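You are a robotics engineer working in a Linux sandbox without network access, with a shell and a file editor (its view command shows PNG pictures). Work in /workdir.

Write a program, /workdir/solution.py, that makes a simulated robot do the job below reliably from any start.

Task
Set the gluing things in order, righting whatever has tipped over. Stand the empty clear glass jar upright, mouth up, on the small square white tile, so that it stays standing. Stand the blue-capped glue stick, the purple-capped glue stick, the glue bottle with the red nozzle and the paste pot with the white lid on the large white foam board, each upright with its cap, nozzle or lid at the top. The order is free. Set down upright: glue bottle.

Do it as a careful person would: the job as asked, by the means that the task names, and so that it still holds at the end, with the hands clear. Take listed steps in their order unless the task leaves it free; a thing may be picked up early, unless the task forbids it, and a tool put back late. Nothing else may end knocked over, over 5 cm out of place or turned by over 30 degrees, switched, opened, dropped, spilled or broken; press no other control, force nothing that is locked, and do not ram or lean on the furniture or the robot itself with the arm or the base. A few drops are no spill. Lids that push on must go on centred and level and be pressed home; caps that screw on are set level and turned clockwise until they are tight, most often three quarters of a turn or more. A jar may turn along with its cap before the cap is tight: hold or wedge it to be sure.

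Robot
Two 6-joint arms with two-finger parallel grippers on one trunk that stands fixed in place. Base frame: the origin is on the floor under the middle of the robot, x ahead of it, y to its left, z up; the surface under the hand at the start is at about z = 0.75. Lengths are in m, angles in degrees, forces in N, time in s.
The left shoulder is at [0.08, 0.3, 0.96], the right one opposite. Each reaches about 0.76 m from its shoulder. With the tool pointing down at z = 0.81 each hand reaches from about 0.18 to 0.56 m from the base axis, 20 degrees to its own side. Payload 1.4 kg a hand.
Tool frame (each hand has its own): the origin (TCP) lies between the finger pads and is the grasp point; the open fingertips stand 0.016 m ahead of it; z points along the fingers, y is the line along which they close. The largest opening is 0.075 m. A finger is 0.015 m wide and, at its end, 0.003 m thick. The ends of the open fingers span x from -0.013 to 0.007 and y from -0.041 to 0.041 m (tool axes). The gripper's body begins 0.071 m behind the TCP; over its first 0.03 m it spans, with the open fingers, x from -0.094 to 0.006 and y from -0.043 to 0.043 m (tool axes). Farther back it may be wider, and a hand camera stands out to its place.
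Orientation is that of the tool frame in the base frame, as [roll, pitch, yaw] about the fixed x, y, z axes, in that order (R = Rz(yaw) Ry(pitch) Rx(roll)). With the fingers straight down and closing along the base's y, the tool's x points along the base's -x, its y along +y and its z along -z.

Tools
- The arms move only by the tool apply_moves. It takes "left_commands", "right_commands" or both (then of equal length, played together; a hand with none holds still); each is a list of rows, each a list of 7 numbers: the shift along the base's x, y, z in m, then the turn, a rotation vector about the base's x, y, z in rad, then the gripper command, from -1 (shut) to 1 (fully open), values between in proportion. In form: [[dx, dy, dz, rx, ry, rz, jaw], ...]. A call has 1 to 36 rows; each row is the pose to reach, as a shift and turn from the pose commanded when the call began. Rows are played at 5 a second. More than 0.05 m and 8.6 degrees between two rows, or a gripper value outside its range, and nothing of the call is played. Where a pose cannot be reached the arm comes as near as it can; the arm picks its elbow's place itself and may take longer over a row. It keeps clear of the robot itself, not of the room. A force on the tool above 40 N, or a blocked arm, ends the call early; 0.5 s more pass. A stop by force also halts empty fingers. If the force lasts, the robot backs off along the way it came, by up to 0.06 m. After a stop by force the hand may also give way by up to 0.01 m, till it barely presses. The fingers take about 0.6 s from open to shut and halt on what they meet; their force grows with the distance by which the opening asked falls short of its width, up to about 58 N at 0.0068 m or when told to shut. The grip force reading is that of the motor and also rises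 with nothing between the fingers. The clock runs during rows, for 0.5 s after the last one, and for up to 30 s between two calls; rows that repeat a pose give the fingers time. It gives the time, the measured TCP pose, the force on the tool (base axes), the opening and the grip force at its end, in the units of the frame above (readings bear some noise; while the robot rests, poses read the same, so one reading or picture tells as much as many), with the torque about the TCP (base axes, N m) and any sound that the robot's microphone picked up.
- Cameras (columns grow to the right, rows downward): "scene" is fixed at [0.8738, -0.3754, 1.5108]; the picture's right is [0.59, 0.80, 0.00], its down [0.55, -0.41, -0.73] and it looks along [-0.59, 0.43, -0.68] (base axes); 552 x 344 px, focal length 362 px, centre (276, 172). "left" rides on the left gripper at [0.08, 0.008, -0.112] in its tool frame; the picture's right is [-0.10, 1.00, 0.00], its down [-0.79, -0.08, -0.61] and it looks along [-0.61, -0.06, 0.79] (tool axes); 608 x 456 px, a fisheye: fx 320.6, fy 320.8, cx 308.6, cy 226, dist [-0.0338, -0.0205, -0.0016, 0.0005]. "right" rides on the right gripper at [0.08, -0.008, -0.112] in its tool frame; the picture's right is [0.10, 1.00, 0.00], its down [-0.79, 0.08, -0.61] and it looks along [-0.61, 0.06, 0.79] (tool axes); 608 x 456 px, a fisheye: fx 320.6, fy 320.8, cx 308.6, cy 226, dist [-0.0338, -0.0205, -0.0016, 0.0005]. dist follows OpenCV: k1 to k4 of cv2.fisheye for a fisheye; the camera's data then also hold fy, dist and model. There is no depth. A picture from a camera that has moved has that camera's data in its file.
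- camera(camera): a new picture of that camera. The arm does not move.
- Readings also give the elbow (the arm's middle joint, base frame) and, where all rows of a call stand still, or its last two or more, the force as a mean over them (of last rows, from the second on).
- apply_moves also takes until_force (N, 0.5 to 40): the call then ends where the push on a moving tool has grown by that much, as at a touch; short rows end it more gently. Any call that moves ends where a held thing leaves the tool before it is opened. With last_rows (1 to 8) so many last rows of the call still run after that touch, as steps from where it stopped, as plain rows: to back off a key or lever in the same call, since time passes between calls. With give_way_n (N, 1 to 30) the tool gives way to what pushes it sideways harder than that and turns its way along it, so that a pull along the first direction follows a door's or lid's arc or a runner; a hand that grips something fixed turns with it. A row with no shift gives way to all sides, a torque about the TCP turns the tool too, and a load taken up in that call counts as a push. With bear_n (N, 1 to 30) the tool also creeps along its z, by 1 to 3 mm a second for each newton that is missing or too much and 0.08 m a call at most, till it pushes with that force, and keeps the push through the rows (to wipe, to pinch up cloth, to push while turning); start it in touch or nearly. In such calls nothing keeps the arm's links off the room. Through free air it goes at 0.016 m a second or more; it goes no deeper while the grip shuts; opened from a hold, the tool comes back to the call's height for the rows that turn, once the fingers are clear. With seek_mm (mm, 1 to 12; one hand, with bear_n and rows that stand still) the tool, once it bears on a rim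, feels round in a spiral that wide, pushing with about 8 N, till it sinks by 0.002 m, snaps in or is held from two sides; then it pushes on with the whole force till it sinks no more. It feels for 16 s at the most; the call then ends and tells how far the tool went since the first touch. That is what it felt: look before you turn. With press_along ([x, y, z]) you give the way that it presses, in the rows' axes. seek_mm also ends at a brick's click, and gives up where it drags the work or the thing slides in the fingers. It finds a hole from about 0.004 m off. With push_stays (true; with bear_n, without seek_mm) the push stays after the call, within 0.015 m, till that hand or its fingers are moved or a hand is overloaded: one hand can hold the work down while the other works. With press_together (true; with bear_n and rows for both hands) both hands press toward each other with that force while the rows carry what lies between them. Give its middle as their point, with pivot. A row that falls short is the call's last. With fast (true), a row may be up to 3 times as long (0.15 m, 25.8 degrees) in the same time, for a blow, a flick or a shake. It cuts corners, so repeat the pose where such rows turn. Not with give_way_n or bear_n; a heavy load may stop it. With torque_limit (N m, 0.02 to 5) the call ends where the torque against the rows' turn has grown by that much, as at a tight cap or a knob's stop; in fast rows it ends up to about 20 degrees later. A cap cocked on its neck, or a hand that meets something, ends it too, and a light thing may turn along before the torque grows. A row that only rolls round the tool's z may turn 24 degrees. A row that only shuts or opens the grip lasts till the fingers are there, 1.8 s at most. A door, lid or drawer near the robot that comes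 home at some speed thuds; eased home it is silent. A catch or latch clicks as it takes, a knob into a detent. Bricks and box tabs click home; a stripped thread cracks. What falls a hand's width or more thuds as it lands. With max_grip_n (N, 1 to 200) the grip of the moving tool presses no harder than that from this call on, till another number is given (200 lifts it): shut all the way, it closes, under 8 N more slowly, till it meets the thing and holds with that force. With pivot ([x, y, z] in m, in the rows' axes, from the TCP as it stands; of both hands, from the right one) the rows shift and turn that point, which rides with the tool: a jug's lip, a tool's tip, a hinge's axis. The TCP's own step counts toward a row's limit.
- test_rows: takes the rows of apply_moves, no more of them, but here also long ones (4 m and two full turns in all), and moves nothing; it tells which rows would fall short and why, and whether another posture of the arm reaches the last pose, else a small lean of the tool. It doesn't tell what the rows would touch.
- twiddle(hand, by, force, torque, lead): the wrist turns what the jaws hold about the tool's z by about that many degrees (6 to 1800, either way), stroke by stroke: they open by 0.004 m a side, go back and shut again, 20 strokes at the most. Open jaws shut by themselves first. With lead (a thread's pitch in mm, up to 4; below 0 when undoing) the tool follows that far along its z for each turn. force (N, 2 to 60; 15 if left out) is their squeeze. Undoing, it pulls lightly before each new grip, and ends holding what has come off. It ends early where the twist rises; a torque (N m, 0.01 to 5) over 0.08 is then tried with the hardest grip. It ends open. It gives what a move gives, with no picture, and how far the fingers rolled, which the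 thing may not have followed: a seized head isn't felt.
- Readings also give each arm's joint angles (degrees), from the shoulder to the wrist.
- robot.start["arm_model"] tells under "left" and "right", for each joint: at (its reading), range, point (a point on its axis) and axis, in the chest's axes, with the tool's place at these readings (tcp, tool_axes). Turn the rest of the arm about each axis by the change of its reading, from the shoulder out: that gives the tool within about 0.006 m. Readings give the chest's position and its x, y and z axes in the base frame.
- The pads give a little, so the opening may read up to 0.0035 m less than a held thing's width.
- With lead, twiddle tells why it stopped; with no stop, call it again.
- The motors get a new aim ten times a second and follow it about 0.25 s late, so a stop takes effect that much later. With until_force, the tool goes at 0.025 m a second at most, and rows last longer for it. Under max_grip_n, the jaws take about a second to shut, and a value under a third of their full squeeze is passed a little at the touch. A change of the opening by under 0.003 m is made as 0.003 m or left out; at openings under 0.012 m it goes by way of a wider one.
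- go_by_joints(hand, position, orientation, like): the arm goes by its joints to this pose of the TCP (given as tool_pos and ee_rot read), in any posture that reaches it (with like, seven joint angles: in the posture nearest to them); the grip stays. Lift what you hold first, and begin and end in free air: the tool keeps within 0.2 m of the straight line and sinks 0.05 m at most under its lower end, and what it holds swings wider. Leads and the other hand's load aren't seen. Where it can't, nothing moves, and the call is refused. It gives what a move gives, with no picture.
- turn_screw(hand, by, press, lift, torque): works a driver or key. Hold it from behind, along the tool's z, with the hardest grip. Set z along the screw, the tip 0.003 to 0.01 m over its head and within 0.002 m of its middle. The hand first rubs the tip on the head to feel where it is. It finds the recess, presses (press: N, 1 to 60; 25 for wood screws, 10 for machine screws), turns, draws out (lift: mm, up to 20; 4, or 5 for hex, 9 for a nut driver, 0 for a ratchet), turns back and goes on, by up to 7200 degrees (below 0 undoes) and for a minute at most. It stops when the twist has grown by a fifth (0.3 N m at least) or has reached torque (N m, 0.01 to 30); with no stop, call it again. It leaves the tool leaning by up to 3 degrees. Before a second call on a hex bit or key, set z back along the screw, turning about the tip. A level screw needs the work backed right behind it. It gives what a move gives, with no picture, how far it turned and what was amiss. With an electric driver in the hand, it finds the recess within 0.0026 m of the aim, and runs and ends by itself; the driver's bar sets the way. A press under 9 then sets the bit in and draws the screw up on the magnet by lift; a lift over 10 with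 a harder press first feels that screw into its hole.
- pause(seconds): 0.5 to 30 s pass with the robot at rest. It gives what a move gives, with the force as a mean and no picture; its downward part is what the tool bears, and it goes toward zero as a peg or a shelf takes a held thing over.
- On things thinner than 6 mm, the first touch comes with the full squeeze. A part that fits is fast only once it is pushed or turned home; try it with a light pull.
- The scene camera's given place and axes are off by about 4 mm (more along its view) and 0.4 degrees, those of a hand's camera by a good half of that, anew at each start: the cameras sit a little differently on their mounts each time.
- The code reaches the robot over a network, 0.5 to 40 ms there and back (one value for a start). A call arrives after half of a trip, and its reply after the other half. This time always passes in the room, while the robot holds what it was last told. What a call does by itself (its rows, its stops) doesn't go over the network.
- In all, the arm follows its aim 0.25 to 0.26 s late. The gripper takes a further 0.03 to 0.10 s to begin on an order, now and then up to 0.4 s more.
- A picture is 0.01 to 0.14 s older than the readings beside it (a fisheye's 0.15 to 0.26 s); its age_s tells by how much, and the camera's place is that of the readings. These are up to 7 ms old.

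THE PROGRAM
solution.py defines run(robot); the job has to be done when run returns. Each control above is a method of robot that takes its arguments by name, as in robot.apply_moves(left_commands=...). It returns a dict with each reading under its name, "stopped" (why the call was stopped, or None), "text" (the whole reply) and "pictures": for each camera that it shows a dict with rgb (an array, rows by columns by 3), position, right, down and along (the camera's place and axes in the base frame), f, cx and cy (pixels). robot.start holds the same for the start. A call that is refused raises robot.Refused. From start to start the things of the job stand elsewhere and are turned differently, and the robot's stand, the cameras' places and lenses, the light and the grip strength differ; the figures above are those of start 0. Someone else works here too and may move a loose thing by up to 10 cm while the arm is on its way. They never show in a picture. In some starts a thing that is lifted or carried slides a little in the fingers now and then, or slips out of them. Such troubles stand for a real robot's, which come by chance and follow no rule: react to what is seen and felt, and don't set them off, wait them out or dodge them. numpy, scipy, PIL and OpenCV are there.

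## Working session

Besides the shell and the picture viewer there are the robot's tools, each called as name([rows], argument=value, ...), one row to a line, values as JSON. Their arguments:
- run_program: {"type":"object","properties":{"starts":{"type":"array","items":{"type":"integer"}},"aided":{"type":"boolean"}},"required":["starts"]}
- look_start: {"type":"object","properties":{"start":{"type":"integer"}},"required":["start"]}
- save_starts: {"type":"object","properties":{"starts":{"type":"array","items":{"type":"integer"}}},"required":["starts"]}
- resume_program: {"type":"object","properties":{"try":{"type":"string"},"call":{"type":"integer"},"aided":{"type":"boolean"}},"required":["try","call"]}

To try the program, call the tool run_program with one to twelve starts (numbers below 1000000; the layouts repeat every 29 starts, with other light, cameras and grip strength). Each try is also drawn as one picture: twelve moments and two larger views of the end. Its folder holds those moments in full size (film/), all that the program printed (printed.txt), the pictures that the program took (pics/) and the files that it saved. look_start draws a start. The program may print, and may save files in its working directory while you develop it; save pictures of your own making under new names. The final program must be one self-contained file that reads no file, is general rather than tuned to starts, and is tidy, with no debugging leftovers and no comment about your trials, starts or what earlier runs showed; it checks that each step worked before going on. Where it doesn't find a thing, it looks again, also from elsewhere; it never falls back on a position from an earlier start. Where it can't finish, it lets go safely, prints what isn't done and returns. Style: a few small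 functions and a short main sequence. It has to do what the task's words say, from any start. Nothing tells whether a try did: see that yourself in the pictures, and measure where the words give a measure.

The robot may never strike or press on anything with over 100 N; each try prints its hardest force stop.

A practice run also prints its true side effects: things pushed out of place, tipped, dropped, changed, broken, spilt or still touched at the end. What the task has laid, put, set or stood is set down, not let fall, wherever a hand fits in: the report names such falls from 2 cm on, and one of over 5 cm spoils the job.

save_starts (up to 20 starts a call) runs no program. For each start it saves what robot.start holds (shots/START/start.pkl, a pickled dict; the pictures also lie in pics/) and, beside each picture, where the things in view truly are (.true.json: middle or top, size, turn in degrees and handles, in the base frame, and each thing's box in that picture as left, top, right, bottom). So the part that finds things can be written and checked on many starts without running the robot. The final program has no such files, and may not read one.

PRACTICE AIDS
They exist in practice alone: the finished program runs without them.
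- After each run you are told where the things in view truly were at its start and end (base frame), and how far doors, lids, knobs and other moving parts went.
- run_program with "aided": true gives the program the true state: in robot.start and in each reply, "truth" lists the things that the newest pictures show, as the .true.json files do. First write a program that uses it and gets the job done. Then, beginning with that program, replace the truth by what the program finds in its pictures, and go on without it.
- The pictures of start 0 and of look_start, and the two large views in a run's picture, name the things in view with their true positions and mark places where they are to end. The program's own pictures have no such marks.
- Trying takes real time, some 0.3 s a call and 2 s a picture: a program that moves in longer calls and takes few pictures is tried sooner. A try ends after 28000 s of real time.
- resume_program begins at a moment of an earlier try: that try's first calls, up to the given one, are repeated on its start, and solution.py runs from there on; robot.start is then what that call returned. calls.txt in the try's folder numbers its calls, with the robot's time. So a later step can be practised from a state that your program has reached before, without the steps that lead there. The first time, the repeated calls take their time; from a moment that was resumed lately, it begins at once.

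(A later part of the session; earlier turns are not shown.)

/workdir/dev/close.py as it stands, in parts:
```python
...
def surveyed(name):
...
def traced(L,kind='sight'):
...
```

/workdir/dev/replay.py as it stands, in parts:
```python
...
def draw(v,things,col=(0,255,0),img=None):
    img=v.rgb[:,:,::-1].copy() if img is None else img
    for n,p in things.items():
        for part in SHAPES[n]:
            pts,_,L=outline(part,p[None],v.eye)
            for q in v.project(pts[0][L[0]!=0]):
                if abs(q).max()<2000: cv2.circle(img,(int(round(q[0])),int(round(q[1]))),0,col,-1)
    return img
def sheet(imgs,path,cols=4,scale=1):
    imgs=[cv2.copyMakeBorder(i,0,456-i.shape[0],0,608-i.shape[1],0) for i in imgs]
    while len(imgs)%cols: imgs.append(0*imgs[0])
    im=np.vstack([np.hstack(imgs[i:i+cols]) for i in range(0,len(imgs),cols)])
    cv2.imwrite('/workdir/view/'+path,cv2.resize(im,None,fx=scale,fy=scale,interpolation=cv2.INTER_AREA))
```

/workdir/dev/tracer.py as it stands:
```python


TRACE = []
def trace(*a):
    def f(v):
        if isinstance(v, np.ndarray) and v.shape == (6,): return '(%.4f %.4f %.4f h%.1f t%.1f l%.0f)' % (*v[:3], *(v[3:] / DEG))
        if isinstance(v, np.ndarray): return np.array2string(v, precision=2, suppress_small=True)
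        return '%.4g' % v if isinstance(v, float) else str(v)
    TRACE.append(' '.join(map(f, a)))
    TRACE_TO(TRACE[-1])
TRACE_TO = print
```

```bash
cd /workdir/dev; cat p3_plan.py p4_find.py
```

```text
# ---------------------------------------------------------------- planning

CELL = 0.01
CORNER = np.array([-0.1, -0.9])
CELLS = CORNER + CELL * grid(np.arange(120), np.arange(180)).reshape(120, 180, 2)
HOVER = 0.075       # how far the hand stands back from a thing before and after holding it
LIFT = 0.03         # how high a thing is carried
BLOCKED = 1000      # costs from here on mean that a pose can't be had


class World:
    """What is known of the table: the things' poses, and how high it is elsewhere."""

    def __init__(self):
        self.things = {}
        self.bare = np.zeros(CELLS.shape[:2], bool)
        self.relief = np.full(CELLS.shape[:2], 0.93)

    def without(self, name):
        return {other: pose for other, pose in self.things.items() if other != name}

    def height(self, points):
        cell = np.round((points[..., :2] - CORNER) / CELL).astype(int).clip(0, np.array(self.relief.shape) - 1)
        return self.relief[cell[..., 0], cell[..., 1]]

    def depth_on(self, support, points):
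        """How far inside a support's edge points lie."""
        part, pose = SHAPES[support][0], self.things[support]
        local = (points[..., :2] - pose[:2]) @ frame(pose)[:2, :2]
        return (part.foot * np.array([part.flat, 1]) - abs(local)).min(-1)

    def floor(self, points):
        """The height of the table or support under points."""
        level = np.full(points.shape[:-1], TABLE)
        for support in SUPPORTS:
            if support in self.things:
                level[self.depth_on(support, points) > 0] = TABLE + SHAPES[support][0].high
        return level

    def gaps(self, points, radii, ignore=None):
        """Free space round balls; the ground is known better than the things, so it may be nearer."""
        gap = points[..., 2] - self.height(points) + 0.005
        for name, pose in self.without(ignore).items():
            if name not in SUPPORTS:
                gap = np.minimum(gap, distance_to(name, pose, points))
        return gap - radii


def awkwardness(gap, slack=1.0):
    """The cost of a pose with this much free space and this far from the joints' limits."""
    lack = (0.005 - gap).clip(0) / 0.02 + np.maximum(5 * DEG - slack, 0) / (20 * DEG)
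    cost = 6 * np.exp(-gap.clip(0) / 0.01) + 2 * np.exp(-np.maximum(slack, 0) / (12 * DEG))
    return cost + BLOCKED * ((lack > 0) + lack)


def pose_cost(world, arm, poses, ignore=None):
    """Awkwardness of hand poses."""
    slack = linkage(arm.sign, poses[..., :3], frame(poses))[2]
    gap = np.zeros_like(slack)
    gap[slack > 0] = world.gaps(*arm_balls(arm.sign, poses[slack > 0]), ignore).min(-1)
    return awkwardness(gap, slack)


def route(world, arm, goal, load=None):
    """Poses along a short, roomy curve to a goal. A load (name, points in the tool frame) stays low."""
    def costs(poses):
        cost = 1 + pose_cost(world, arm, poses, load and load[0])
        if load:
            points = to_world(poses, load[1])
            cost += awkwardness(world.gaps(points, 0, load[0]).min(-1))
            cost += 100 * (points[..., 2].min(-1) - TABLE)
        return cost

    u = np.linspace(0, 1, 40)[:, None]
    bezier = np.array([1, 3, 3, 1]) * u ** np.arange(4) * (1 - u) ** np.arange(3, -1, -1)
    spread = np.array([0.1, 0.1, 0.03, 0.4, 0.05, 0.05] if load else [0.1, 0.1, 0.12, 0.5, 0.4, 0.1])
    best = np.linspace(arm.pose, goal, 4)
    allowed = max(BLOCKED, 1.05 * costs(best[[0, 3]]).max())
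    for attempt in range(25):
        knots = np.repeat(best[None], 40, 0)
        noise = RNG.normal(size=(39, 2, 6)) + RNG.normal(size=(39, 1, 6))
        knots[1:, 1:3] += RNG.random((39, 1, 1)) ** 2 * spread * noise
        knots[1:, 1:3, 2] = np.maximum(knots[1:, 1:3, 2], best[[0, 3], 2].min())
        ways = bezier @ knots
        cost = costs(ways[:, 1:])
        choice = (cost * (stride(np.diff(ways, axis=1)) + 0.001)).sum(-1).argmin()
        best = knots[choice]
        if attempt >= 4 and cost[choice].max() < allowed:
            return ways[choice]
    raise Trouble("found no clear way")


def travel(world, arm, goal, load=None):
    arm.follow(route(world, arm, goal, load), 0.08 if load else 0.15)


TILTS = np.arange(0, 360, 5) * DEG      # the hand's tilt against that of the thing it holds
HEADINGS = np.arange(-165, 166, 15) * DEG


def alike(name, pose):
    """The poses, alike to the eye, in which a hand of the same heading and lean can hold a thing."""
    if is_upright(pose) and name != "bottle":
        return poses_at(pose[:3], HEADINGS)
    leans = 0.0 if name == "bottle" else np.arange(-40, 41, 5) * DEG
    return np.vstack([poses_at(pose[:3], wrap(pose[3] + half * np.pi), pose[4] * (-1) ** half, leans)
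                      for half in (0, 1)])


def hand_for(poses, tilt, grip):
    """The hand's poses for holding a thing at poses."""
    hand = shifted(poses, grip.height)
    hand[..., 4] = (hand[..., 4] + tilt) % (2 * np.pi)
    return shifted(hand, -grip.depth)


def hold_costs(world, arms, name, poses, grip):
    """Cost of taking or leaving a thing at each of the poses, by arm and tilt: [pose, arm, tilt]."""
    hands = hand_for(np.repeat(poses[:, None], len(TILTS), 1), TILTS, grip)
    pitch = np.pi - hands[..., 4]
    fits = (pitch > -45 * DEG) & (pitch < 75 * DEG) & (abs(hands[..., 3]) < 170 * DEG)
    palm = to_world(hand_for(np.zeros((len(TILTS), 6)), TILTS, grip), PALM[:, :3])
    fits &= (distance_to(name, np.zeros(6), palm) - PALM[:, 3]).min(-1) > 0.004
    costs = np.full((len(poses), len(arms), len(TILTS)), np.inf)
    for i, arm in enumerate(arms):
        stages = np.stack([hands[fits], shifted(hands[fits], -HOVER), shifted(hands[fits], up=LIFT)])
        cost = pose_cost(world, arm, stages, name)
        cost = cost.max(0) + 0.5 * cost.mean(0)
        costs[:, i][fits] = cost + 0.8 * (pitch[fits] - 20 * DEG) ** 2
    return costs


def roominess_cost(world, name, poses):
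    """Cost of the room that a thing itself has at poses."""
    points = to_world(poses, skin(name))
    points[..., 2] = points[..., 2].clip(TABLE + 0.02)
    gap = world.gaps(points, 0, name).min(-1)
    return awkwardness(gap - 0.004)


def goal_poses(world, name):
    """Upright poses on a thing's support, and how far each is from the thing's own spot."""
    job = JOBS[name]
    support, part = world.things[job.support].copy(), SHAPES[job.support][0]
    support[3] = wrap(2 * support[3]) / 2
    spots = np.zeros((1, 2))
    if job.support == "board":
        spots = np.vstack([job.spot, grid([-0.04, 0, 0.04], np.linspace(-0.075, 0.075, 5))])
    places = to_world(support, np.c_[spots, np.full(len(spots), part.high)])
    poses = poses_at(places, HEADINGS)
    away = np.repeat(np.linalg.norm(spots - job.spot, axis=1), len(HEADINGS))
    return poses, 15 * away + roominess_cost(world, name, poses)


def resting_poses(world, name):
    """Poses on the bare table, clear of everything, in which a thing can wait for a new grip."""
    pose = world.things[name]
    places = grid(np.arange(0.25, 0.6, 0.03), np.arange(-0.6, 0.6, 0.03), TABLE, HEADINGS[::2], 0, 0)
    if not is_upright(pose):
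        places[:, 2] += lying_height(name)
        places = shifted(np.vstack([places + [0, 0, 0, 0, turn, 0] for turn in (np.pi / 2, -np.pi / 2)]), -0.04)
    away = np.linalg.norm(places[:, :2] - pose[:2], axis=1)
    points = to_world(places, skin(name) * [1.8, 1.8, 1])
    bare = (world.height(points) < TABLE + 0.001).all(-1) & (away < 0.4)
    return places[bare], 4 * away[bare] + roominess_cost(world, name, places[bare])


Plan = namedtuple("Plan", "cost name arm grip tilt source target final")


def plan_move(world, arms, name):
    """The best way to take a thing to its goal or, where one grip can't do that, part of the way."""
    source = alike(name, world.things[name])
    grips = JOBS[name].upright if is_upright(source[0]) else JOBS[name].lying
    goals, goal_cost = goal_poses(world, name)
    leave = hold_costs(world, arms, name, goals, grips[0]) + goal_cost[:, None, None]

    def best(grip, targets, costs, final):
        take = hold_costs(world, arms, name, source, grip)
        total = take.min(0) + costs + 3 * grips.index(grip)
        target, arm, tilt = np.unravel_index(total.argmin(), total.shape)
        start = (take[:, arm, tilt] + 0.3 * abs(source[:, 3] - targets[target, 3])).argmin()
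        return Plan(total.min(), name, arms[arm], grip, TILTS[tilt], source[start], targets[target], final)

    plans = [best(grips[0], goals, leave, True)]
    if plans[0].cost > 12:
        rests, rest_cost = resting_poses(world, name)
        at_rest = hold_costs(world, arms, name, rests, grips[0])
        rest_cost += 4 + (at_rest + leave.min(0)).min((1, 2))
        fair = rest_cost < BLOCKED
        rests, rest_cost = rests[fair], rest_cost[fair]
        for grip in grips:
            if len(rests) and plans[-1].cost > 12:
                costs = at_rest[fair] if grip is grips[0] else hold_costs(world, arms, name, rests, grip)
                plans.append(best(grip, rests, costs + rest_cost[:, None, None], False))
    return min(plans, key=lambda plan: plan.cost)


def lookouts(world, arm, point, count):
    """Up to `count` unlike hand poses from which the camera sees a point clear of the fingers."""
    choices = grid([0.25, 0.3, 0.36, 0.44, 0.52], HEADINGS, np.pi - np.arange(-20, 41, 10) * DEG)
    poses = np.c_[np.tile(point, (len(choices), 1)), choices[:, 1:], np.zeros(len(choices))]
    sight = choices[:, :1] * [-np.sin(20 * DEG), 0, np.cos(20 * DEG)] + CAMERA
    poses[:, :3] = to_world(poses, -sight[:, None])[:, 0]
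    cost, chosen = pose_cost(world, arm, shifted(poses, up=-0.015)) + 5 * choices[:, 0], []
    cost += pose_cost(world, arm, poses) + 0.5 * abs(poses[:, 4] - np.pi)
    while len(chosen) < count and cost.min() < BLOCKED:
        chosen.append(poses[cost.argmin()])
        apart = np.linalg.norm((poses - chosen[-1]) * [6, 6, 6, 1, 1.5, 0], axis=1)
        cost = cost + 4 * np.exp(-apart ** 2)
    return chosen



# ---------------------------------------------------------------- finding things

def likeness(views, name, poses, blur=0.0):
    """For each pose, the share of a thing's outline that the views show, if its edges may lie `blur` off."""
    totals, shown = {}, {}
    for view in views:
        for part in SHAPES[name]:
            points, outward, lengths = outline(part, poses, view.eye, 16 if blur else 48)
            pixel = np.linalg.norm(points - view.eye, axis=-1) / view.focal[0]
            step = outward * np.minimum(blur + 2.5 * pixel, 0.9 * part.foot)[..., None]
            inside, outside = view.sample(part.colour, np.stack([points - step, points + step]))
            contrast, lengths = ((inside - outside) / 0.3).clip(-1, 1), lengths / pixel * view.shows(points)
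            totals[part.colour] = totals.get(part.colour, 0) + np.nansum(contrast * lengths, -1)
            shown[part.colour] = shown.get(part.colour, 0) + abs(lengths).sum(-1)
    scores = [totals[colour] / (shown[colour] + 20) for colour in totals]
    return (2 * scores[0] + scores[-1]) / 3


def refit(views, name, guess, reaches=(8, 4, 2), spread=PLACE_SPREAD):
    """Fit a pose to the edges near it; `spread` tells how far each of its numbers may be off.

    Each part may swell or shrink by a pixel or two, as blurred edges do.
    """
    x = expected = np.r_[guess, np.zeros(4)]
    for reach in reaches:
        found = [(view, find_edges(view, name, x[:6], reach)) for view in views]
        for _ in range(4):
            rows = np.vstack([edge_equations(view, edges, x[:6], reach, x[6:]) for view, edges in found])
            x = x + newton_step(rows[:, 6:-1], rows[:, -1], x - expected, np.r_[spread, np.ones(4)])
    return x[:6]


def mouth_first(views, pose):
    """The lying jar's pose, end for end if need be: through its mouth one sees less glass than through its foot."""
    disc, length, evidence = grid([-1, 0, 1], [-2, -1, 0, 1, 2], 0) * [0.014, 0.009, 0], SHAPES["jar"][-1].high, 0.1
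    for view in views:
        ends = view.sample("glass", np.stack([to_world(shifted(pose, z), disc) for z in (0, length)]))
        shown = np.isfinite(ends).mean(1).min()
        if shown:
            aslant = abs(np.sin(2 * np.arccos(unit(pose[:3] - view.eye) @ frame(pose)[:, 2])))
            evidence += shown * aslant * np.subtract(*np.nanmedian(ends, 1))
    trace("mouth", evidence)
    return pose if evidence > 0 else shifted(pose, length) - [0, 0, 0, 0, np.pi, 0]


def within_reach(points):
    return (points[..., 0] > 0.15) & (np.hypot(points[..., 0] - 0.06, abs(points[..., 1]) - 0.3) < 0.74)


def candidates(world, views, name, centre, radius, lying):
    """Poses round a centre that put a thing's first part where its colour shows."""
    part = SHAPES[name][0]
    step, halfway = np.clip(0.3 * part.foot, 0.005, 0.02), (part.low + part.high) / 2
    offsets = np.arange(-radius, radius, step)
    places = grid(centre[0] + offsets, centre[1] + offsets, TABLE)
    places = places[(np.linalg.norm(places[:, :2] - centre[:2], axis=1) < radius) & within_reach(places)]
    if name not in SUPPORTS:
        places[:, 2] = world.floor(places)
    elif name == "tile" and "board" in world.things:
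        places = places[world.depth_on("board", places) < -0.02]
    places[:, 2] += lying_height(name) if lying else halfway
    around = grid([-1, 0, 1], [-1, 0, 1], 0) * 0.4 * part.foot
    colour = np.array([view.sample(part.colour, places[:, None] + around) for view in views])
    colour = np.nansum(colour, (0, 2)) / (np.isfinite(colour).sum((0, 2)) + 4)
    places = places[np.argsort(-colour)[:150 if part.colour in HUES else 700]]
    turns = 360 if lying else {"board": 180, "bottle": 180, "tile": 90}.get(name, 1)
    return shifted(poses_at(places, np.arange(0, turns, 15) * DEG, lying * np.pi / 2), -halfway), step


def search(world, views, name, near=False):
    """The pose, upright or lying, in which the views show a thing best, and its likeness.

    With `near`, only the surroundings of its known pose are searched, and that pose is favoured.
    """
    views = [view.covering(world.things, but=name) for view in views]
    centre, radius = (middle(world.things[name]), 0.22) if near else (np.array([0.4, 0.0]), 0.6)
    found = [refit(views, name, world.things[name], (14, 7, 3))] if near else []
    for lying in (0,) if name in SUPPORTS else (0, 1):
        poses, step = candidates(world, views, name, centre, radius, lying)
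        scores = np.concatenate([likeness(views, name, some, 0.7 * step)
                                 for some in np.array_split(poses, len(poses) // 2000 + 1)])
        for _ in range(4):
            best = poses[scores.argmax()]
            found.append(refit(views, name, best))
            apart = np.linalg.norm(to_world(poses, skin(name)[::16]) - to_world(best, skin(name)[::16]), axis=-1)
            scores[apart.max(-1) < 0.03] = -np.inf
    scores = likeness(views, name, np.array(found))
    scores[0] += 0.15 * near
    trace("search", name, near, scores.argmax(), found[scores.argmax()], scores)
    return found[scores.argmax()], scores.max()


def map_table(world, views):
    """Mark where the views show bare wood or a support; anything else may be clutter."""
    points = np.dstack([CELLS, np.full(CELLS.shape[:2], TABLE)])
    clutter = np.array([view.covering({}).sample("solid", points) for view in views])
    world.bare |= (clutter < 0.4).sum(0) > 0.3 * np.isfinite(clutter).sum(0)
    for name, pose in world.things.items():
        outside = -world.depth_on(name, points) if name in SUPPORTS else distance_to(name, pose, points) - 0.025
        world.bare |= outside < 0.015
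    clear = cv2.erode(world.bare.astype(np.uint8), np.ones((3, 3)))
    world.relief = np.where(clear, world.floor(points), TABLE + 0.025)
    world.relief[(CELLS[..., 0] < 0.16) & (abs(CELLS[..., 1]) < 0.46)] = 0.88
```

```bash
cd /workdir/dev; cat p5_job.py; cat build.sh
```

```text
# ---------------------------------------------------------------- the job

SOUGHT = ("board", "bottle", "blue stick", "purple stick", "tile", "paste pot", "paint pot", "jar")
FOUND = 0.38        # the least likeness at which a thing counts as found
STILL_THERE = 0.25  # and at which it counts as being where it was expected
GRIP_FORCE = 25
GUARD = 15          # the rise in force that stops the hand near a thing
STANDING = [0.01, 0.01, 0.002, FIXED, FIXED, FIXED]
LYING = [0.01, 0.01, 0.002, 0.05, FIXED, FIXED]
HELD = [0.004, 0.004, 0.004, FIXED, 0.1, FIXED]


class Bench:
    """The robot with its two arms and what it knows of the table."""

    def __init__(self, robot):
        self.robot, self.world, self.scene_error = robot, World(), np.zeros(6)
        self.things, self.setbacks = self.world.things, dict.fromkeys(JOBS, 0)
        self.arms = [Arm(robot, "left"), Arm(robot, "right")]

    def look(self, arm=None):
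        """A view from an arm's camera, or from the scene camera."""
        reply = self.robot.pause(seconds=0.5)
        for each in self.arms:
            each.note(reply)
        camera = arm.side if arm else "scene"
        view = View(self.robot.camera(camera=camera)["pictures"][camera], arm, self.arms)
        if not arm:
            view.place(self.scene_error)
        return view

    def park(self, arm):
        goal = np.array([0.28, 0.56 * arm.sign, 1.02, 0.5 * arm.sign, 155 * DEG, 0])
        if stride(goal - arm.pose) > 0.04:
            travel(self.world, arm, goal)

    def look_round(self, arm, aims):
        """Views from an arm's camera, high above all things: for each (point, count), that many of the point."""
        views, unknown = [], World()
        for point, count in aims:
            for pose in lookouts(unknown, arm, point, count):
                travel(unknown, arm, pose)
                views.append(self.look(arm))
        self.park(arm)
        return views

    def find(self, name, views):
        """Find a thing in the views; failing that, look again from elsewhere, all over the table."""
        for again in range(3):
            if again:
                views = [self.look()]
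                for arm in self.arms:
                    spots = grid(0.3 + 0.12 * again, np.array([0.05, 0.22, 0.4]) * arm.sign, TABLE)
                    views += self.look_round(arm, [(spot, 1) for spot in spots])
                calibrate(views, self.arms, self.things, (12, 6, 3), 0.5 * DEG)
            for near in (True, False) if name in self.things else (False,):
                pose, score = search(self.world, views, name, near)
                if score > FOUND:
                    self.things[name] = mouth_first(views, pose) if name == "jar" and not is_upright(pose) else pose
                    return
        self.things.pop(name, None)
        print(f"The {name} was not found.")

    def survey(self):
        """Look the table over with all cameras, calibrate the arms on the way, and find the things."""
        for arm in self.arms:
            arm.move(arm.pose + [0, 0, 0.12, 0, -20 * DEG, 0], 0.15)
            self.park(arm)
        views = [self.look()]
        self.find("board", views)
        if "board" not in self.things:
            raise Trouble("the arms can't be calibrated without the board")
        for arm in self.arms:
            own = self.look_round(arm, [(self.things["board"][:3], 3), (np.array([0.48, 0.22 * arm.sign, TABLE]), 2)])
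            arm.camera += camera_shift(own)
            views += own
        calibrate(views, self.arms, self.things, (40, 25, 12, 6, 3))
        for names in SOUGHT[1:5], SOUGHT[5:]:
            for name in names:
                self.find(name, views)
            calibrate(views, self.arms, self.things, (6, 3, 2))
        self.scene_error = views[0].error
        map_table(self.world, views)

    def review(self, points):
        """Look at some places anew from above, and find all things again."""
        for arm in self.arms:
            self.park(arm)
        views = [self.look()]
        for arm in self.arms:
            views += self.look_round(arm, [(point, 2 + (point[1] * arm.sign > 0)) for point in points
                                           if point[1] * arm.sign > -0.15])
        calibrate(views, self.arms, dict(self.things), (12, 6, 3), 0.5 * DEG)
        for name in SOUGHT:
            self.find(name, views)
        map_table(self.world, views)

    def confirm(self, name, views, guess):
        """A thing's pose as close views show it, if it rests where it is expected."""
        views = [view.covering(self.things, but=name) for view in views]
        pose = refit(views, name, guess, (14, 7, 3), STANDING if is_upright(guess) and name in JOBS else LYING)
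        score = likeness(views[-1:], name, pose[None])[0]
        trace("sight", name, guess, pose, score)
        if score < STILL_THERE or stride(pose - guess) > 0.03:
            raise Trouble(f"the {name} is not where it was expected")
        return pose

    def take(self, plan):
        """Go up to a thing, looking on the way, and grip it; gives its pose as it then stands."""
        arm, name, pose = plan.arm, plan.name, plan.source
        travel(self.world, arm, shifted(hand_for(pose, plan.tilt, plan.grip), -HOVER))
        views = [self.look(arm)]
        seen, score = search(self.world, views, name, near=True)
        if score > FOUND + 0.2 * self.setbacks[name] and np.linalg.norm(middle(seen) - middle(pose)) > 0.02:
            self.things[name] = seen
            raise Trouble(f"the {name} has moved")
        for back in (HOVER / 2, 0, 0):
            pose = self.confirm(name, views, np.r_[pose[:2], plan.source[2], pose[3:]])
            goal = shifted(hand_for(pose, plan.tilt, plan.grip), -back)
            if stride(goal - arm.pose) > 0.015:
                arm.move(goal, until_force=GUARD)
            arm.settle(goal)
            if len(views) < 3:
                views.append(self.look(arm))
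        arm.set_jaw(-1.0, max_grip_n=GRIP_FORCE)
        trace("grip", name, arm.opening)
        self.check_grip(plan)
        hand = arm.pose
        across = frame(hand)[:, 1]
        return np.r_[pose[:3] + across * dot(across, hand[:3] - pose[:3]), hand[3], pose[4], hand[5]]

    def check_grip(self, plan):
        if abs(plan.arm.opening - plan.grip.width) > 0.006:
            raise Trouble(f"the fingers don't hold the {plan.name}")

    def in_hand(self, plan, view, guess):
        views = [view.covering(self.things, but=plan.name)]
        pose = refit(views, plan.name, guess, (14, 7, 3), HELD)
        trace("held", plan.name, guess, pose, likeness(views, plan.name, pose[None]))
        return pose

    def carry(self, plan, pose):
        """Carry a held thing just above the table till it hangs over its target; gives the hand's pose there."""
        arm, name, hand, target = plan.arm, plan.name, plan.arm.pose, plan.target
        load = name, (to_world(pose, skin(name)) - hand[:3]) @ frame(hand)
        arm.move(shifted(hand, up=LIFT))
        self.in_hand(plan, self.look(arm), carried(pose, hand, arm.pose))
        above = carried(hand, pose, shifted(target, up=LIFT))
        try:
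            travel(self.world, arm, above, load)
            arm.settle(above)
            self.check_grip(plan)
            view = self.look(arm)
            self.things[name] = self.in_hand(plan, view, carried(pose, hand, arm.pose))
            if plan.final:
                support = self.things[JOBS[name].support]
                seen = self.confirm(JOBS[name].support, [view], support)
                above[:2] += (carried(target, support, seen) - target)[:2]
            return above
        except Trouble:
            self.things[name] = carried(pose, hand, arm.pose)
            if arm.holding:
                travel(self.world, arm, shifted(hand, up=LIFT), load)
                self.things[name] = plan.source
            raise

    def set_down(self, arm, above):
        """Lower the hand from a pose in small steps till the thing in it stands, and let go."""
        goal, stalled = shifted(above, up=-LIFT), 0
        try:
            arm.move(shifted(goal, up=0.01), 0.03, until_force=GUARD)
            while stalled < 2 and arm.pose[2] > goal[2] - 0.012:
                height = arm.pose[2]
                arm.pass_through([np.r_[goal[:2], height - 0.003, goal[3:]]] * 2)
                stalled = stalled + 1 if height - arm.pose[2] < 0.001 else 0
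                trace("lower", (arm.pose - goal)[:3] * 1e3)
        except Trouble as touch:
            print(f"Letting go early: {touch}")
        self.let_go(arm)

    def let_go(self, arm):
        arm.set_jaw(1.0)
        arm.move(shifted(arm.pose, -HOVER, 0.005))

    def transfer(self, name):
        """Move a thing to its goal, or to where it can be gripped better."""
        plan = plan_move(self.world, self.arms, name)
        trace("plan", plan.name, plan.arm.side, plan.cost, hand_for(plan.source, plan.tilt, plan.grip), hand_for(plan.target, plan.tilt, plan.grip))
        if plan.cost >= BLOCKED:
            raise Trouble(f"no hand can get at the {name}")
        self.park(self.arms[1 - self.arms.index(plan.arm)])
        try:
            above = self.carry(plan, self.take(plan))
        except Trouble:
            self.withdraw(plan.arm)
            raise
        self.things[name] = plan.target
        self.set_down(plan.arm, above)
        seen = self.confirm(name, [self.look(plan.arm)], plan.target)
        if not plan.final:
            self.things[name] = np.r_[seen[:2], plan.target[2], seen[3:]]

    def withdraw(self, arm):
        """Put down what a hand holds, and draw it back."""
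        if arm.holding:
            self.set_down(arm, arm.pose)
        elif arm.pose[2] < 0.95:
            self.let_go(arm)

    def is_done(self, name):
        support, pose = JOBS[name].support, self.things.get(name)
        return (pose is not None and support in self.things and is_upright(pose)
                and self.world.depth_on(support, pose) > SHAPES[name][-1].foot - 0.006)

    def work(self):
        """Move things till all are seen to be in place; what gives trouble is looked at anew and tried later."""
        doubtful, checked = [], False
        for _ in range(36):
            left = [name for name in sorted(JOBS, key=self.setbacks.get) if self.setbacks[name] < 6
                    and name in self.things and JOBS[name].support in self.things and not self.is_done(name)]
            if checked and not left:
                return
            try:
                if doubtful or not left:
                    names, doubtful = doubtful or SUPPORTS, []
                    self.review([self.things[name][:3] for name in names if name in self.things])
                    checked = names == SUPPORTS
                else:
                    doubtful, checked = left[:1], False
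                    self.transfer(left[0])
                    doubtful = []
            except Trouble as trouble:
                print(f"Looking again, since {trouble}.")
                trace("TROUBLE", trouble)
                for name in doubtful:
                    self.setbacks[name] += 1


def run(robot):
    bench = Bench(robot)
    try:
        bench.survey()
        bench.work()
        for arm in bench.arms:
            bench.withdraw(arm)
            bench.park(arm)
    except Trouble as trouble:
        print(f"Stopping, since {trouble}.")
    left = [name for name in JOBS if not bench.is_done(name)]
    print("Not done: " + ", ".join(left) if left else "All things stand in their places.")
#!/bin/bash
# build.sh [dev|final]  -> core.py (all parts + trace) and solution.py
cd /workdir/dev
cat p1_geometry.py p2_vision.py p3_plan.py p4_*.py p5_*.py > all.py
cat all.py tracer.py > core.py
if [ "$1" = dev ]; then cat core.py tail.py > ../solution.py; elif [ "$1" = final ]; then grep -v '^ *trace(' all.py > ../solution.py; fi
```

```bash
cd /workdir/dev; cat sets.py close.py rep.py slides.py tracer.py tail.py replay.py | head -260; grep -h held ../runs/011_start*/trace.txt | cut -c1-200 | head -50
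```

```text
"""view sets of logged runs with the true poses in the program's frame"""
from close import *
from tcal import pinned
np.set_printoptions(precision=2,suppress=True,linewidth=220)
TN={'jar':'rinsing jar','bottle':'white glue bottle','paste pot':'paste pot','paint pot':'paint pot','tile':'drip tile'}
MID={'jar':0.044,'bottle':0.0875,'paste pot':0.025,'paint pot':0.025,'tile':0.003,'blue stick':0.041,'purple stick':0.041}
def truth_track(L):
    """true poses after each call"""
    cur={k:v.copy() for k,v in L.truth0.items()}; out=[]
    for m,kw,r in L.log:
        for t in r.get('truth') or []:
            if 'centre' not in t: continue
            c=np.array(t['centre']); n={v:k for k,v in TN.items()}.get(t['name'])
            if t['name']=='glue stick': n=min(('blue stick','purple stick'),key=lambda k:np.linalg.norm(shifted(cur[k],0.041)[:3]-c)+0*0) if not STICK.get(tuple(c)) else STICK[tuple(c)]
            if n is None: continue
            if t['name']=='glue stick':
                others=[np.array(u['centre']) for u in r['truth'] if u['name']=='glue stick' and 'centre' in u and u is not t and np.linalg.norm(np.array(u['centre'])-c)>0.005]
                dist=lambda k,q:np.linalg.norm(shifted(cur[k],0.041)[:3]-q)
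                if dist(n,c)>0.002:
                    for o in others:
                        for k,j in (('blue stick','purple stick'),('purple stick','blue stick')):
                            if dist(k,o)<0.003: n=j
            tilt=np.radians(t.get('tilt',0)); p=np.r_[c,np.radians(t['yaw']+(0 if n=='tile' else 90)),0 if tilt<0.15 else tilt,0]
            cur[n]=shifted(p,-MID[n])
        out.append(dict(cur))
    return out
STICK={}
def prepared(run):
    L=Log(run); b=Bench(L); views=L.views(b); f='/tmp/cal_%s.pkl'%run
    if not os.path.exists(f):
        L2,b2,v2=surveyed(run); pinned(v2[:11],b2.arms,L.truth0)
        pickle.dump(([(a.offsets,a.camera) for a in b2.arms],[v.error for v in v2[:11]]),open(f,'wb'))
    A,E=pickle.load(open(f,'rb'))
    for a,(o,c) in zip(b.arms,A): a.offsets,a.camera=o,c
    for k,v in enumerate(views): v.place(E[k] if k<11 else np.zeros(6) if v.arm else E[0])
    T=truth_track(L); sights={i-0 for i,n,P in traced(L)} if os.path.exists(L.dir+'/trace.txt') else set()
    groups=[views[:11]]; g=[]
    for v in views[11:]+[None]:
        if v is None or v.i in sights or not v.arm:
            if len(g)>2: groups.append(g)
            g=[v] if v is not None and not v.arm else []
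        else: g.append(v)
    return L,b,views,T,groups
RUNS=['008_start2','008_start5','008_start9','008_start23','009_start0','009_start2','010_start0','010_start1','010_start3','010_start5']
if __name__=='__main__':
    for run in RUNS:
        L,b,views,T,groups=prepared(run); print(run,[(g[0].i,len(g)) for g in groups])
from replay import *
core.TRACE_TO=lambda s:None
def surveyed(name):
    L=Log(name);b=Bench(L);views=L.views(b);w=b.world;V=views[:11];f='/tmp/surv_%s.pkl'%name
    if not os.path.exists(f):
        for a in b.arms: a.camera+=camera_shift([v for v in V if v.arm is a])
        w.things['board']=search(w,V[:1],'board')[0]
        calibrate(V,b.arms,w.things,(40,25,12,6,3))
        for names in SOUGHT[1:5],SOUGHT[5:]:
            for n in names: w.things[n]=search(w,V,n)[0]
            calibrate(V,b.arms,w.things,(6,3,2))
        w.things['jar']=mouth_first(V,w.things['jar'])
        pickle.dump(([(a.offsets,a.camera) for a in b.arms],[v.error for v in V],w.things),open(f,'wb'))
    A,E,th=pickle.load(open(f,'rb')); w.things.update(th); b.scene_error=E[0]
    for a,(o,c) in zip(b.arms,A): a.offsets,a.camera=o,c
    for k,v in enumerate(views): v.place(E[k] if k<11 else np.zeros(6) if v.arm else E[0])
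    map_table(w,V)
    return L,b,views
def traced(L,kind='sight'):
    import re
    out=[]
    for l in open(L.dir+'/trace.txt'):
        m=re.match(r'(\d+) %s ([a-z ]+) (.*)'%kind,l)
        if m:
            P=[np.array([float(x.lstrip('htl')) for x in g.split()]+[0])[:6]*[1,1,1,DEG,DEG,DEG] for g in re.findall(r'\((.*?)\)',m[3])]
            out.append((int(m[1]),m[2],P))
    return out
if __name__=='__main__':
    L,b,views=surveyed(sys.argv[1]); want=list(map(int,sys.argv[2:])); im=[]
    for i,n,P in traced(L):
        if i in want:
            v=[v for v in views if v.i<=i and v.arm][-1]; img=draw(v,{n:P[-1]}); cv2.putText(img,str(i),(60,30),0,1,(0,255,255),2); im.append(img)
    sheet(im,'c.png',3,1)
"""rep.py 011 : compact report of runs"""
import sys,glob,re,pickle,numpy as np
for d in sorted(sum([glob.glob('/workdir/runs/%s*'%a) for a in sys.argv[1:]],[])):
    T=[l.rstrip().split(' ',1) for l in open(d+'/trace.txt')]; T=[(int(a[0]),a[1]) for a in T if a[0].isdigit() and len(a)>1]
    P=lambda s:[np.array([float(x.lstrip('htl')) for x in g.split()]) for g in re.findall(r'\((.*?)\)',s)]
    out=[];low=[];held=[];st=[]
    for i,s in T:
        w=s.split(); nm=re.match(r'\w+ ([a-z ]+?) ?(\(|True|False|left|right|\d|$)',s); nm=nm[1].split()[0][:4] if nm else ''
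        if w[0]=='plan': p=P(s); out.append('%d:%s/%s%.0f'%(i,nm,'L' if ' left ' in s else 'R',float(re.search(r'(left|right) (\S+)',s)[2])))
        if w[0] in('TROUBLE','STOP'): out.append('[%d %s]'%(i,s[:70]))
        if w[0]=='sight' and float(w[-1])<0.42: low.append('%d:%s %.2f'%(i,nm,float(w[-1])))
        if w[0]=='search':
            sc=np.array(re.search(r'\[(.*?)(\]|$)',s)[1].split(),float); near='True' in s; k=int(re.search(r'(True|False) (\d+)',s)[2])
            if sc.max()<0.55 or (near and k): low.append('%d:S%s%s %.2f'%(i,nm,'*' if near and k else '',sc.max()))
        if w[0]=='mouth' and abs(float(w[1]))<0.6: low.append('%d:mouth %s'%(i,w[1]))
        if w[0]=='held':
            a,b=P(s); e=np.linalg.norm(a[:3]-b[:3])*1e3; t=b[4]-a[4]
            if e>5 or abs(t)>6: held.append('%d:%s %.0fmm %.0fdeg'%(i,nm,e,t))
        if w[0]=='settle': st.append(float(w[1]))
    print(d[14:],' '.join(out)); low and print('   low',', '.join(low)); held and print('   held',', '.join(held))
    st=np.array(st); print('   settles %d, over tol %d, max %.1f'%((st<1.5).sum(),(st>=1.5).sum(),st.max())) if len(st) else 0
"""slides.py 011 : true in-hand motion per carry, in the (read) tool frame; lowest true foot while carried"""
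import sys,glob,pickle,numpy as np
from scipy.spatial.transform import Rotation as Ro
np.set_printoptions(precision=0,suppress=True,linewidth=220)
N=('rinsing jar','white glue bottle','glue stick','paste pot')
def carries(log):
    cur=None
    for i,(m,kw,r) in enumerate(log):
        if m!='apply_moves': continue
        s='left' if 'left_commands' in kw else 'right'; jaw=kw[s+'_commands'][-1][6]
        if jaw>0:
            if cur: yield cur
            cur=None; continue
        p=np.array(r[s+'_tool_pos']); R=Ro.from_euler('xyz',r[s+'_ee_rot'],degrees=True).as_matrix()
        C=[t for t in r.get('truth') or [] if t['name'] in N and 'centre' in t and (not cur or t['name']==cur[0][1])]
        if not C: continue
        t=min(C,key=lambda t:np.linalg.norm(t['centre']-p)); cur=(cur or [])+[(i,t['name'],(t['centre']-p)@R*1e3,t.get('tilt',0),r[s+'_opening']*1e3,t['centre'],r['stopped'])]
if __name__=='__main__':
  for d in sorted(sum([glob.glob('/workdir/runs/%s*'%a) for a in sys.argv[1:]],[])):
    out=[]
    for c in carries(pickle.load(open(d+'/log.pkl','rb'))):
        for a,b in zip(c,c[1:]):
            if np.linalg.norm(b[2]-a[2])>7 or abs(b[4]-a[4])>2: out.append('%d %s %s t%d>%d w%.0f>%.0f'%(b[0],b[1].split()[-1],b[2]-a[2],a[3],b[3],a[4],b[4]))
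        if 5<c[-1][3]<85: out.append('%d %s RELEASED tilt %d'%(c[-1][0],c[-1][1].split()[-1],c[-1][3]))
    print(d[14:],'; '.join(out))


TRACE = []
def trace(*a):
    def f(v):
        if isinstance(v, np.ndarray) and v.shape == (6,): return '(%.4f %.4f %.4f h%.1f t%.1f l%.0f)' % (*v[:3], *(v[3:] / DEG))
        if isinstance(v, np.ndarray): return np.array2string(v, precision=2, suppress_small=True)
        return '%.4g' % v if isinstance(v, float) else str(v)
    TRACE.append(' '.join(map(f, a)))
    TRACE_TO(TRACE[-1])
TRACE_TO = print


# ================= development only
import pickle, time, traceback
class Recorder:
    def __init__(self, robot):
        self._r, self.start, self.Refused = robot, robot.start, robot.Refused
        self.log = [('start', {}, self.strip(robot.start))]
        self.truth = robot.start.get('truth')
    def strip(self, r):
        r = dict(r)
        r['pictures'] = {c: {k: v for k, v in p.items() if k != 'rgb'} for c, p in (r.get('pictures') or {}).items()}
        return r
    def __getattr__(self, name):
        def call(**kw):
            r = getattr(self._r, name)(**kw)
            self.log.append((name, kw, self.strip(r)))
            if r.get('stopped'): trace('STOP', r['stopped'])
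            return r
        return call
    def save(self):
        pickle.dump(self.log, open('log.pkl', 'wb'))
_run = run
def run(robot):
    global TRACE_TO
    robot = Recorder(robot)
    out = open('trace.txt', 'w')
    TRACE_TO = lambda s: out.write('%d %s\n' % (len(robot.log) - 1, s))
    try:
        _run(robot)
    except Exception:
        print(traceback.format_exc()[-400:])
    finally:
        robot.save(); out.close()
import sys,time
from lay import *
from core import *
import core
from tplan import d
class Log:
    """runs/<name>: entries (method, kwargs, reply), pictures filled in from pics/"""
    def __init__(s,name):
        s.dir='/workdir/runs/'+name; s.log=pickle.load(open(s.dir+'/log.pkl','rb')); s.start=s.log[0][2]; s.n=int(name.split('start')[1])
        s.files=dict(zip([i for i,e in enumerate(s.log) if e[0]=='camera'],sorted(glob.glob(s.dir+'/pics/*.png'),key=lambda f:int(os.path.basename(f).split('_')[0]))[3:]))
        s.truth0=poses(truth(s.n%29))
    def picture(s,i):
        cam=s.log[i][1]['camera']; p=dict(s.log[i][2]['pictures'][cam]); p['rgb']=cv2.imread(s.files[i])[:,:,::-1].copy(); return cam,p
    def views(s,b,upto=None):
        out=[]
        for i,(m,kw,r) in enumerate(s.log[:upto]):
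            if 'left_tool_pos' in r:
                for a in b.arms: a.note(r)
            if m=='camera':
                cam,p=s.picture(i); v=View(p,{'left':b.arms[0],'right':b.arms[1]}.get(cam),b.arms); v.rgb=p['rgb']; v.i=i; v.truth=r.get('truth'); out.append(v)
        return out
def draw(v,things,col=(0,255,0),img=None):
    img=v.rgb[:,:,::-1].copy() if img is None else img
    for n,p in things.items():
        for part in SHAPES[n]:
            pts,_,L=outline(part,p[None],v.eye)
            for q in v.project(pts[0][L[0]!=0]):
                if abs(q).max()<2000: cv2.circle(img,(int(round(q[0])),int(round(q[1]))),0,col,-1)
    return img
def sheet(imgs,path,cols=4,scale=1):
    imgs=[cv2.copyMakeBorder(i,0,456-i.shape[0],0,608-i.shape[1],0) for i in imgs]
    while len(imgs)%cols: imgs.append(0*imgs[0])
    im=np.vstack([np.hstack(imgs[i:i+cols]) for i in range(0,len(imgs),cols)])
    cv2.imwrite('/workdir/view/'+path,cv2.resize(im,None,fx=scale,fy=scale,interpolation=cv2.INTER_AREA))
61 held blue stick (0.5670 -0.1482 0.7728 h29.8 t0.9 l0) (0.5671 -0.1480 0.7732 h29.8 t0.8 l0) [0.38]
67 held blue stick (0.4555 -0.1809 0.7863 h-15.0 t-0.3 l0) (0.4554 -0.1808 0.7870 h-15.0 t-1.2 l0) [0.53]
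97 held purple stick (0.5904 -0.0619 0.7751 h14.9 t0.3 l-0) (0.5908 -0.0618 0.7758 h14.9 t1.6 l-0) [0.25]
105 held purple stick (0.4577 -0.0689 0.7854 h-14.8 t0.0 l0) (0.4616 -0.0700 0.7869 h-14.8 t-3.0 l0) [0.65]
133 held paste pot (0.4327 0.0898 0.7790 h-15.1 t0.4 l-1) (0.4342 0.0902 0.7797 h-15.1 t1.3 l-1) [0.66]
140 held paste pot (0.3843 -0.1172 0.7852 h-15.0 t0.2 l-0) (0.3845 -0.1164 0.7860 h-15.0 t1.2 l-0) [0.59]
163 held bottle (0.5390 0.0755 0.7680 h63.4 t2.6 l1) (0.5398 0.0780 0.7679 h63.4 t1.2 l1) [0.69]
169 held bottle (0.4169 -0.0330 0.7858 h-15.3 t0.1 l-0) (0.4188 -0.0331 0.7853 h-15.3 t-1.1 l-0) [0.55]
198 held jar (0.5261 0.3192 0.7951 h2.1 t91.6 l-0) (0.5282 0.3198 0.7945 h2.1 t92.3 l-0) [0.64]
204 held jar (0.4401 0.3822 0.8129 h105.5 t90.1 l-0) (0.4391 0.3843 0.8083 h105.5 t86.8 l-0) [0.35]
229 held jar (0.4344 0.3838 0.7964 h105.6 t90.2 l1) (0.4352 0.3788 0.7865 h105.6 t89.4 l1) [0.23]
237 held jar (0.4007 0.2097 0.7863 h-59.9 t-0.2 l-0) (0.3988 0.2072 0.7832 h-59.9 t5.0 l-0) [0.16]
297 held jar (0.4083 0.1944 0.7795 h-44.9 t0.9 l-0) (0.4092 0.1942 0.7744 h-44.9 t4.5 l-0) [0.84]
301 held jar (0.4011 0.2105 0.7864 h-45.0 t0.1 l0) (0.4011 0.2105 0.7850 h-45.0 t1.2 l0) [0.82]
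68 held blue stick (0.5193 -0.2813 0.7731 h60.0 t0.4 l0) (0.5195 -0.2814 0.7731 h60.0 t-0.2 l0) [0.48]
73 held blue stick (0.4052 -0.3154 0.7867 h60.0 t-0.2 l0) (0.4057 -0.3155 0.7865 h60.0 t-0.7 l0) [0.41]
101 held purple stick (0.5402 -0.1925 0.7730 h75.0 t0.5 l1) (0.5410 -0.1929 0.7719 h75.0 t-1.1 l1) [0.52]
105 held purple stick (0.4059 -0.2452 0.7864 h74.9 t-0.3 l-0) (0.4059 -0.2455 0.7851 h74.9 t-2.1 l-0) [0.32]
133 held paste pot (0.3780 -0.0365 0.7729 h-45.3 t1.3 l-0) (0.3803 -0.0387 0.7727 h-45.3 t2.3 l-0) [0.73]
137 held paste pot (0.3371 -0.2515 0.7861 h-44.8 t-0.1 l-0) (0.3370 -0.2522 0.7866 h-44.8 t1.0 l-0) [0.18]
160 held bottle (0.4544 -0.0755 0.7625 h8.0 t2.9 l-1) (0.4585 -0.0751 0.7632 h8.0 t0.5 l-1) [0.53]
165 held bottle (0.3706 -0.1699 0.7853 h45.3 t-0.1 l0) (0.3732 -0.1679 0.7889 h45.3 t-3.6 l0) [0.7]
191 held jar (0.4924 0.1814 0.8028 h0.2 t91.6 l0) (0.4930 0.1818 0.8038 h0.2 t91.5 l0) [0.65]
199 held jar (0.4804 0.0385 0.8142 h-75.1 t89.8 l0) (0.4806 0.0379 0.8144 h-75.1 t89.7 l0) [0.67]
231 held jar (0.4742 0.0404 0.7952 h-74.7 t89.2 l-1) (0.4742 0.0389 0.7944 h-74.7 t92.7 l-1) [0.69]
238 held jar (0.4426 0.0889 0.7855 h60.2 t-0.1 l0) (0.4416 0.0914 0.7846 h60.2 t6.7 l0) [0.6]
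61 held blue stick (0.5776 -0.2139 0.7715 h44.5 t0.7 l-0) (0.5772 -0.2137 0.7715 h44.5 t0.5 l-0) [0.27]
66 held blue stick (0.4639 -0.2474 0.7864 h44.9 t-0.1 l-0) (0.4640 -0.2474 0.7864 h44.9 t-0.2 l-0) [0.17]
92 held purple stick (0.5962 -0.1220 0.7734 h30.0 t0.9 l0) (0.5964 -0.1220 0.7734 h30.0 t1.3 l0) [0.35]
97 held purple stick (0.4641 -0.1772 0.7863 h-60.1 t-0.3 l0) (0.4647 -0.1772 0.7861 h-60.1 t0.1 l0) [0.4]
124 held paste pot (0.4407 0.0253 0.7707 h-30.2 t1.5 l0) (0.4400 0.0249 0.7705 h-30.2 t2.2 l0) [0.71]
130 held paste pot (0.3955 -0.1836 0.7847 h-29.8 t-0.1 l0) (0.3958 -0.1844 0.7861 h-29.8 t1.1 l0) [0.08]
156 held bottle (0.5413 -0.0010 0.7583 h-18.2 t3.6 l1) (0.5422 -0.0015 0.7583 h-18.2 t2.7 l1) [0.64]
165 held bottle (0.4285 -0.1015 0.7844 h-74.7 t0.1 l-0) (0.4287 -0.1026 0.7846 h-74.7 t-1.0 l-0) [0.68]
195 held jar (0.5418 0.2504 0.8015 h1.9 t91.5 l0) (0.5434 0.2505 0.8029 h1.9 t92.5 l0) [0.66]
202 held jar (0.4711 0.3522 0.8135 h104.9 t90.0 l-0) (0.4706 0.3536 0.8124 h104.9 t89.8 l-0) [0.61]
230 held jar (0.4657 0.3490 0.8065 h104.7 t89.3 l-0) (0.4652 0.3515 0.8055 h104.7 t86.3 l-0) [0.94]
238 held jar (0.3645 0.2331 0.7848 h-75.0 t-0.0 l-0) (0.3666 0.2233 0.7823 h-75.0 t-1.2 l-0) [0.55]
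62 held blue stick (0.5234 -0.2307 0.7719 h60.0 t0.5 l1) (0.5235 -0.2308 0.7716 h60.0 t-0.3 l1) [0.29]
68 held blue stick (0.4120 -0.2663 0.7847 h60.3 t-0.2 l-0) (0.4119 -0.2662 0.7843 h60.3 t-0.7 l-0) [0.19]
100 held purple stick (0.5433 -0.1422 0.7753 h75.1 t-0.0 l1) (0.5433 -0.1425 0.7746 h75.1 t-1.1 l1) [0.49]
103 held purple stick (0.4117 -0.1964 0.7881 h74.9 t0.2 l-0) (0.4116 -0.1965 0.7872 h74.9 t-1.0 l-0) [0.38]
136 held paste pot (0.3886 0.0069 0.7717 h-14.6 t1.0 l1) (0.3887 0.0059 0.7713 h-14.6 t1.3 l1) [0.71]
141 held paste pot (0.3419 -0.2029 0.7847 h-15.1 t0.2 l-0) (0.3442 -0.2003 0.7849 h-15.1 t-0.8 l-0) [0.22]
205 held jar (0.4970 0.2293 0.8036 h1.2 t91.0 l0) (0.4949 0.2297 0.8062 h1.2 t91.4 l0) [0.59]
213 held jar (0.3598 0.2903 0.8124 h75.1 t90.1 l-0) (0.3592 0.2894 0.8125 h75.1 t87.8 l-0) [0.78]
238 held jar (0.3559 0.2884 0.8054 h75.9 t89.4 l-0) (0.3576 0.2879 0.8010 h75.9 t90.0 l-0) [0.55]
243 held jar (0.3326 0.2237 0.7860 h-74.6 t-0.1 l-0) (0.3358 0.2191 0.7840 h-74.6 t-0.7 l-0) [0.33]
271 held bottle (0.4569 0.0037 0.7735 h37.9 t1.8 l0) (0.4640 0.0090 0.7758 h37.9 t-2.9 l0) [0.52]
275 held bottle (0.3751 -0.1234 0.7850 h45.1 t0.2 l0) (0.3790 -0.1197 0.7834 h45.1 t-2.6 l0) [0.64]
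```

```bash
cd /workdir/dev; cat pics.py; cat > /tmp/v.py <<'E'
import sys; sys.path.insert(0,'/workdir/dev')
from close import *
im=[]
for run,ids in (('011_start4',(61,66,124,130,156,165)),('011_start1',(198,204,229,237,297,301))):
    L,b,views=surveyed(run)
    for i,n,P in traced(L,'held'):
        if i in ids:
            v=[v for v in views if v.i<=i and v.arm][-1]; img=draw(v,{n:P[0]}); cv2.putText(img,str(i),(60,30),0,1,(0,255,255),2); im.append(img)
sheet(im,'c.png',4,0.8)
E
python /tmp/v.py
```

```text
"""pics.py RUN i j k : sheet of the pictures taken at (or just before) these calls"""
from replay import *
L=Log(sys.argv[1]); im=[]
for i in map(int,sys.argv[2:]):
    k=max(j for j in L.files if j<=i); a=cv2.imread(L.files[k]); cv2.putText(a,str(k),(60,30),0,1,(0,255,255),2); im.append(a)
sheet(im,'c.png',min(len(im),3),0.9)
```

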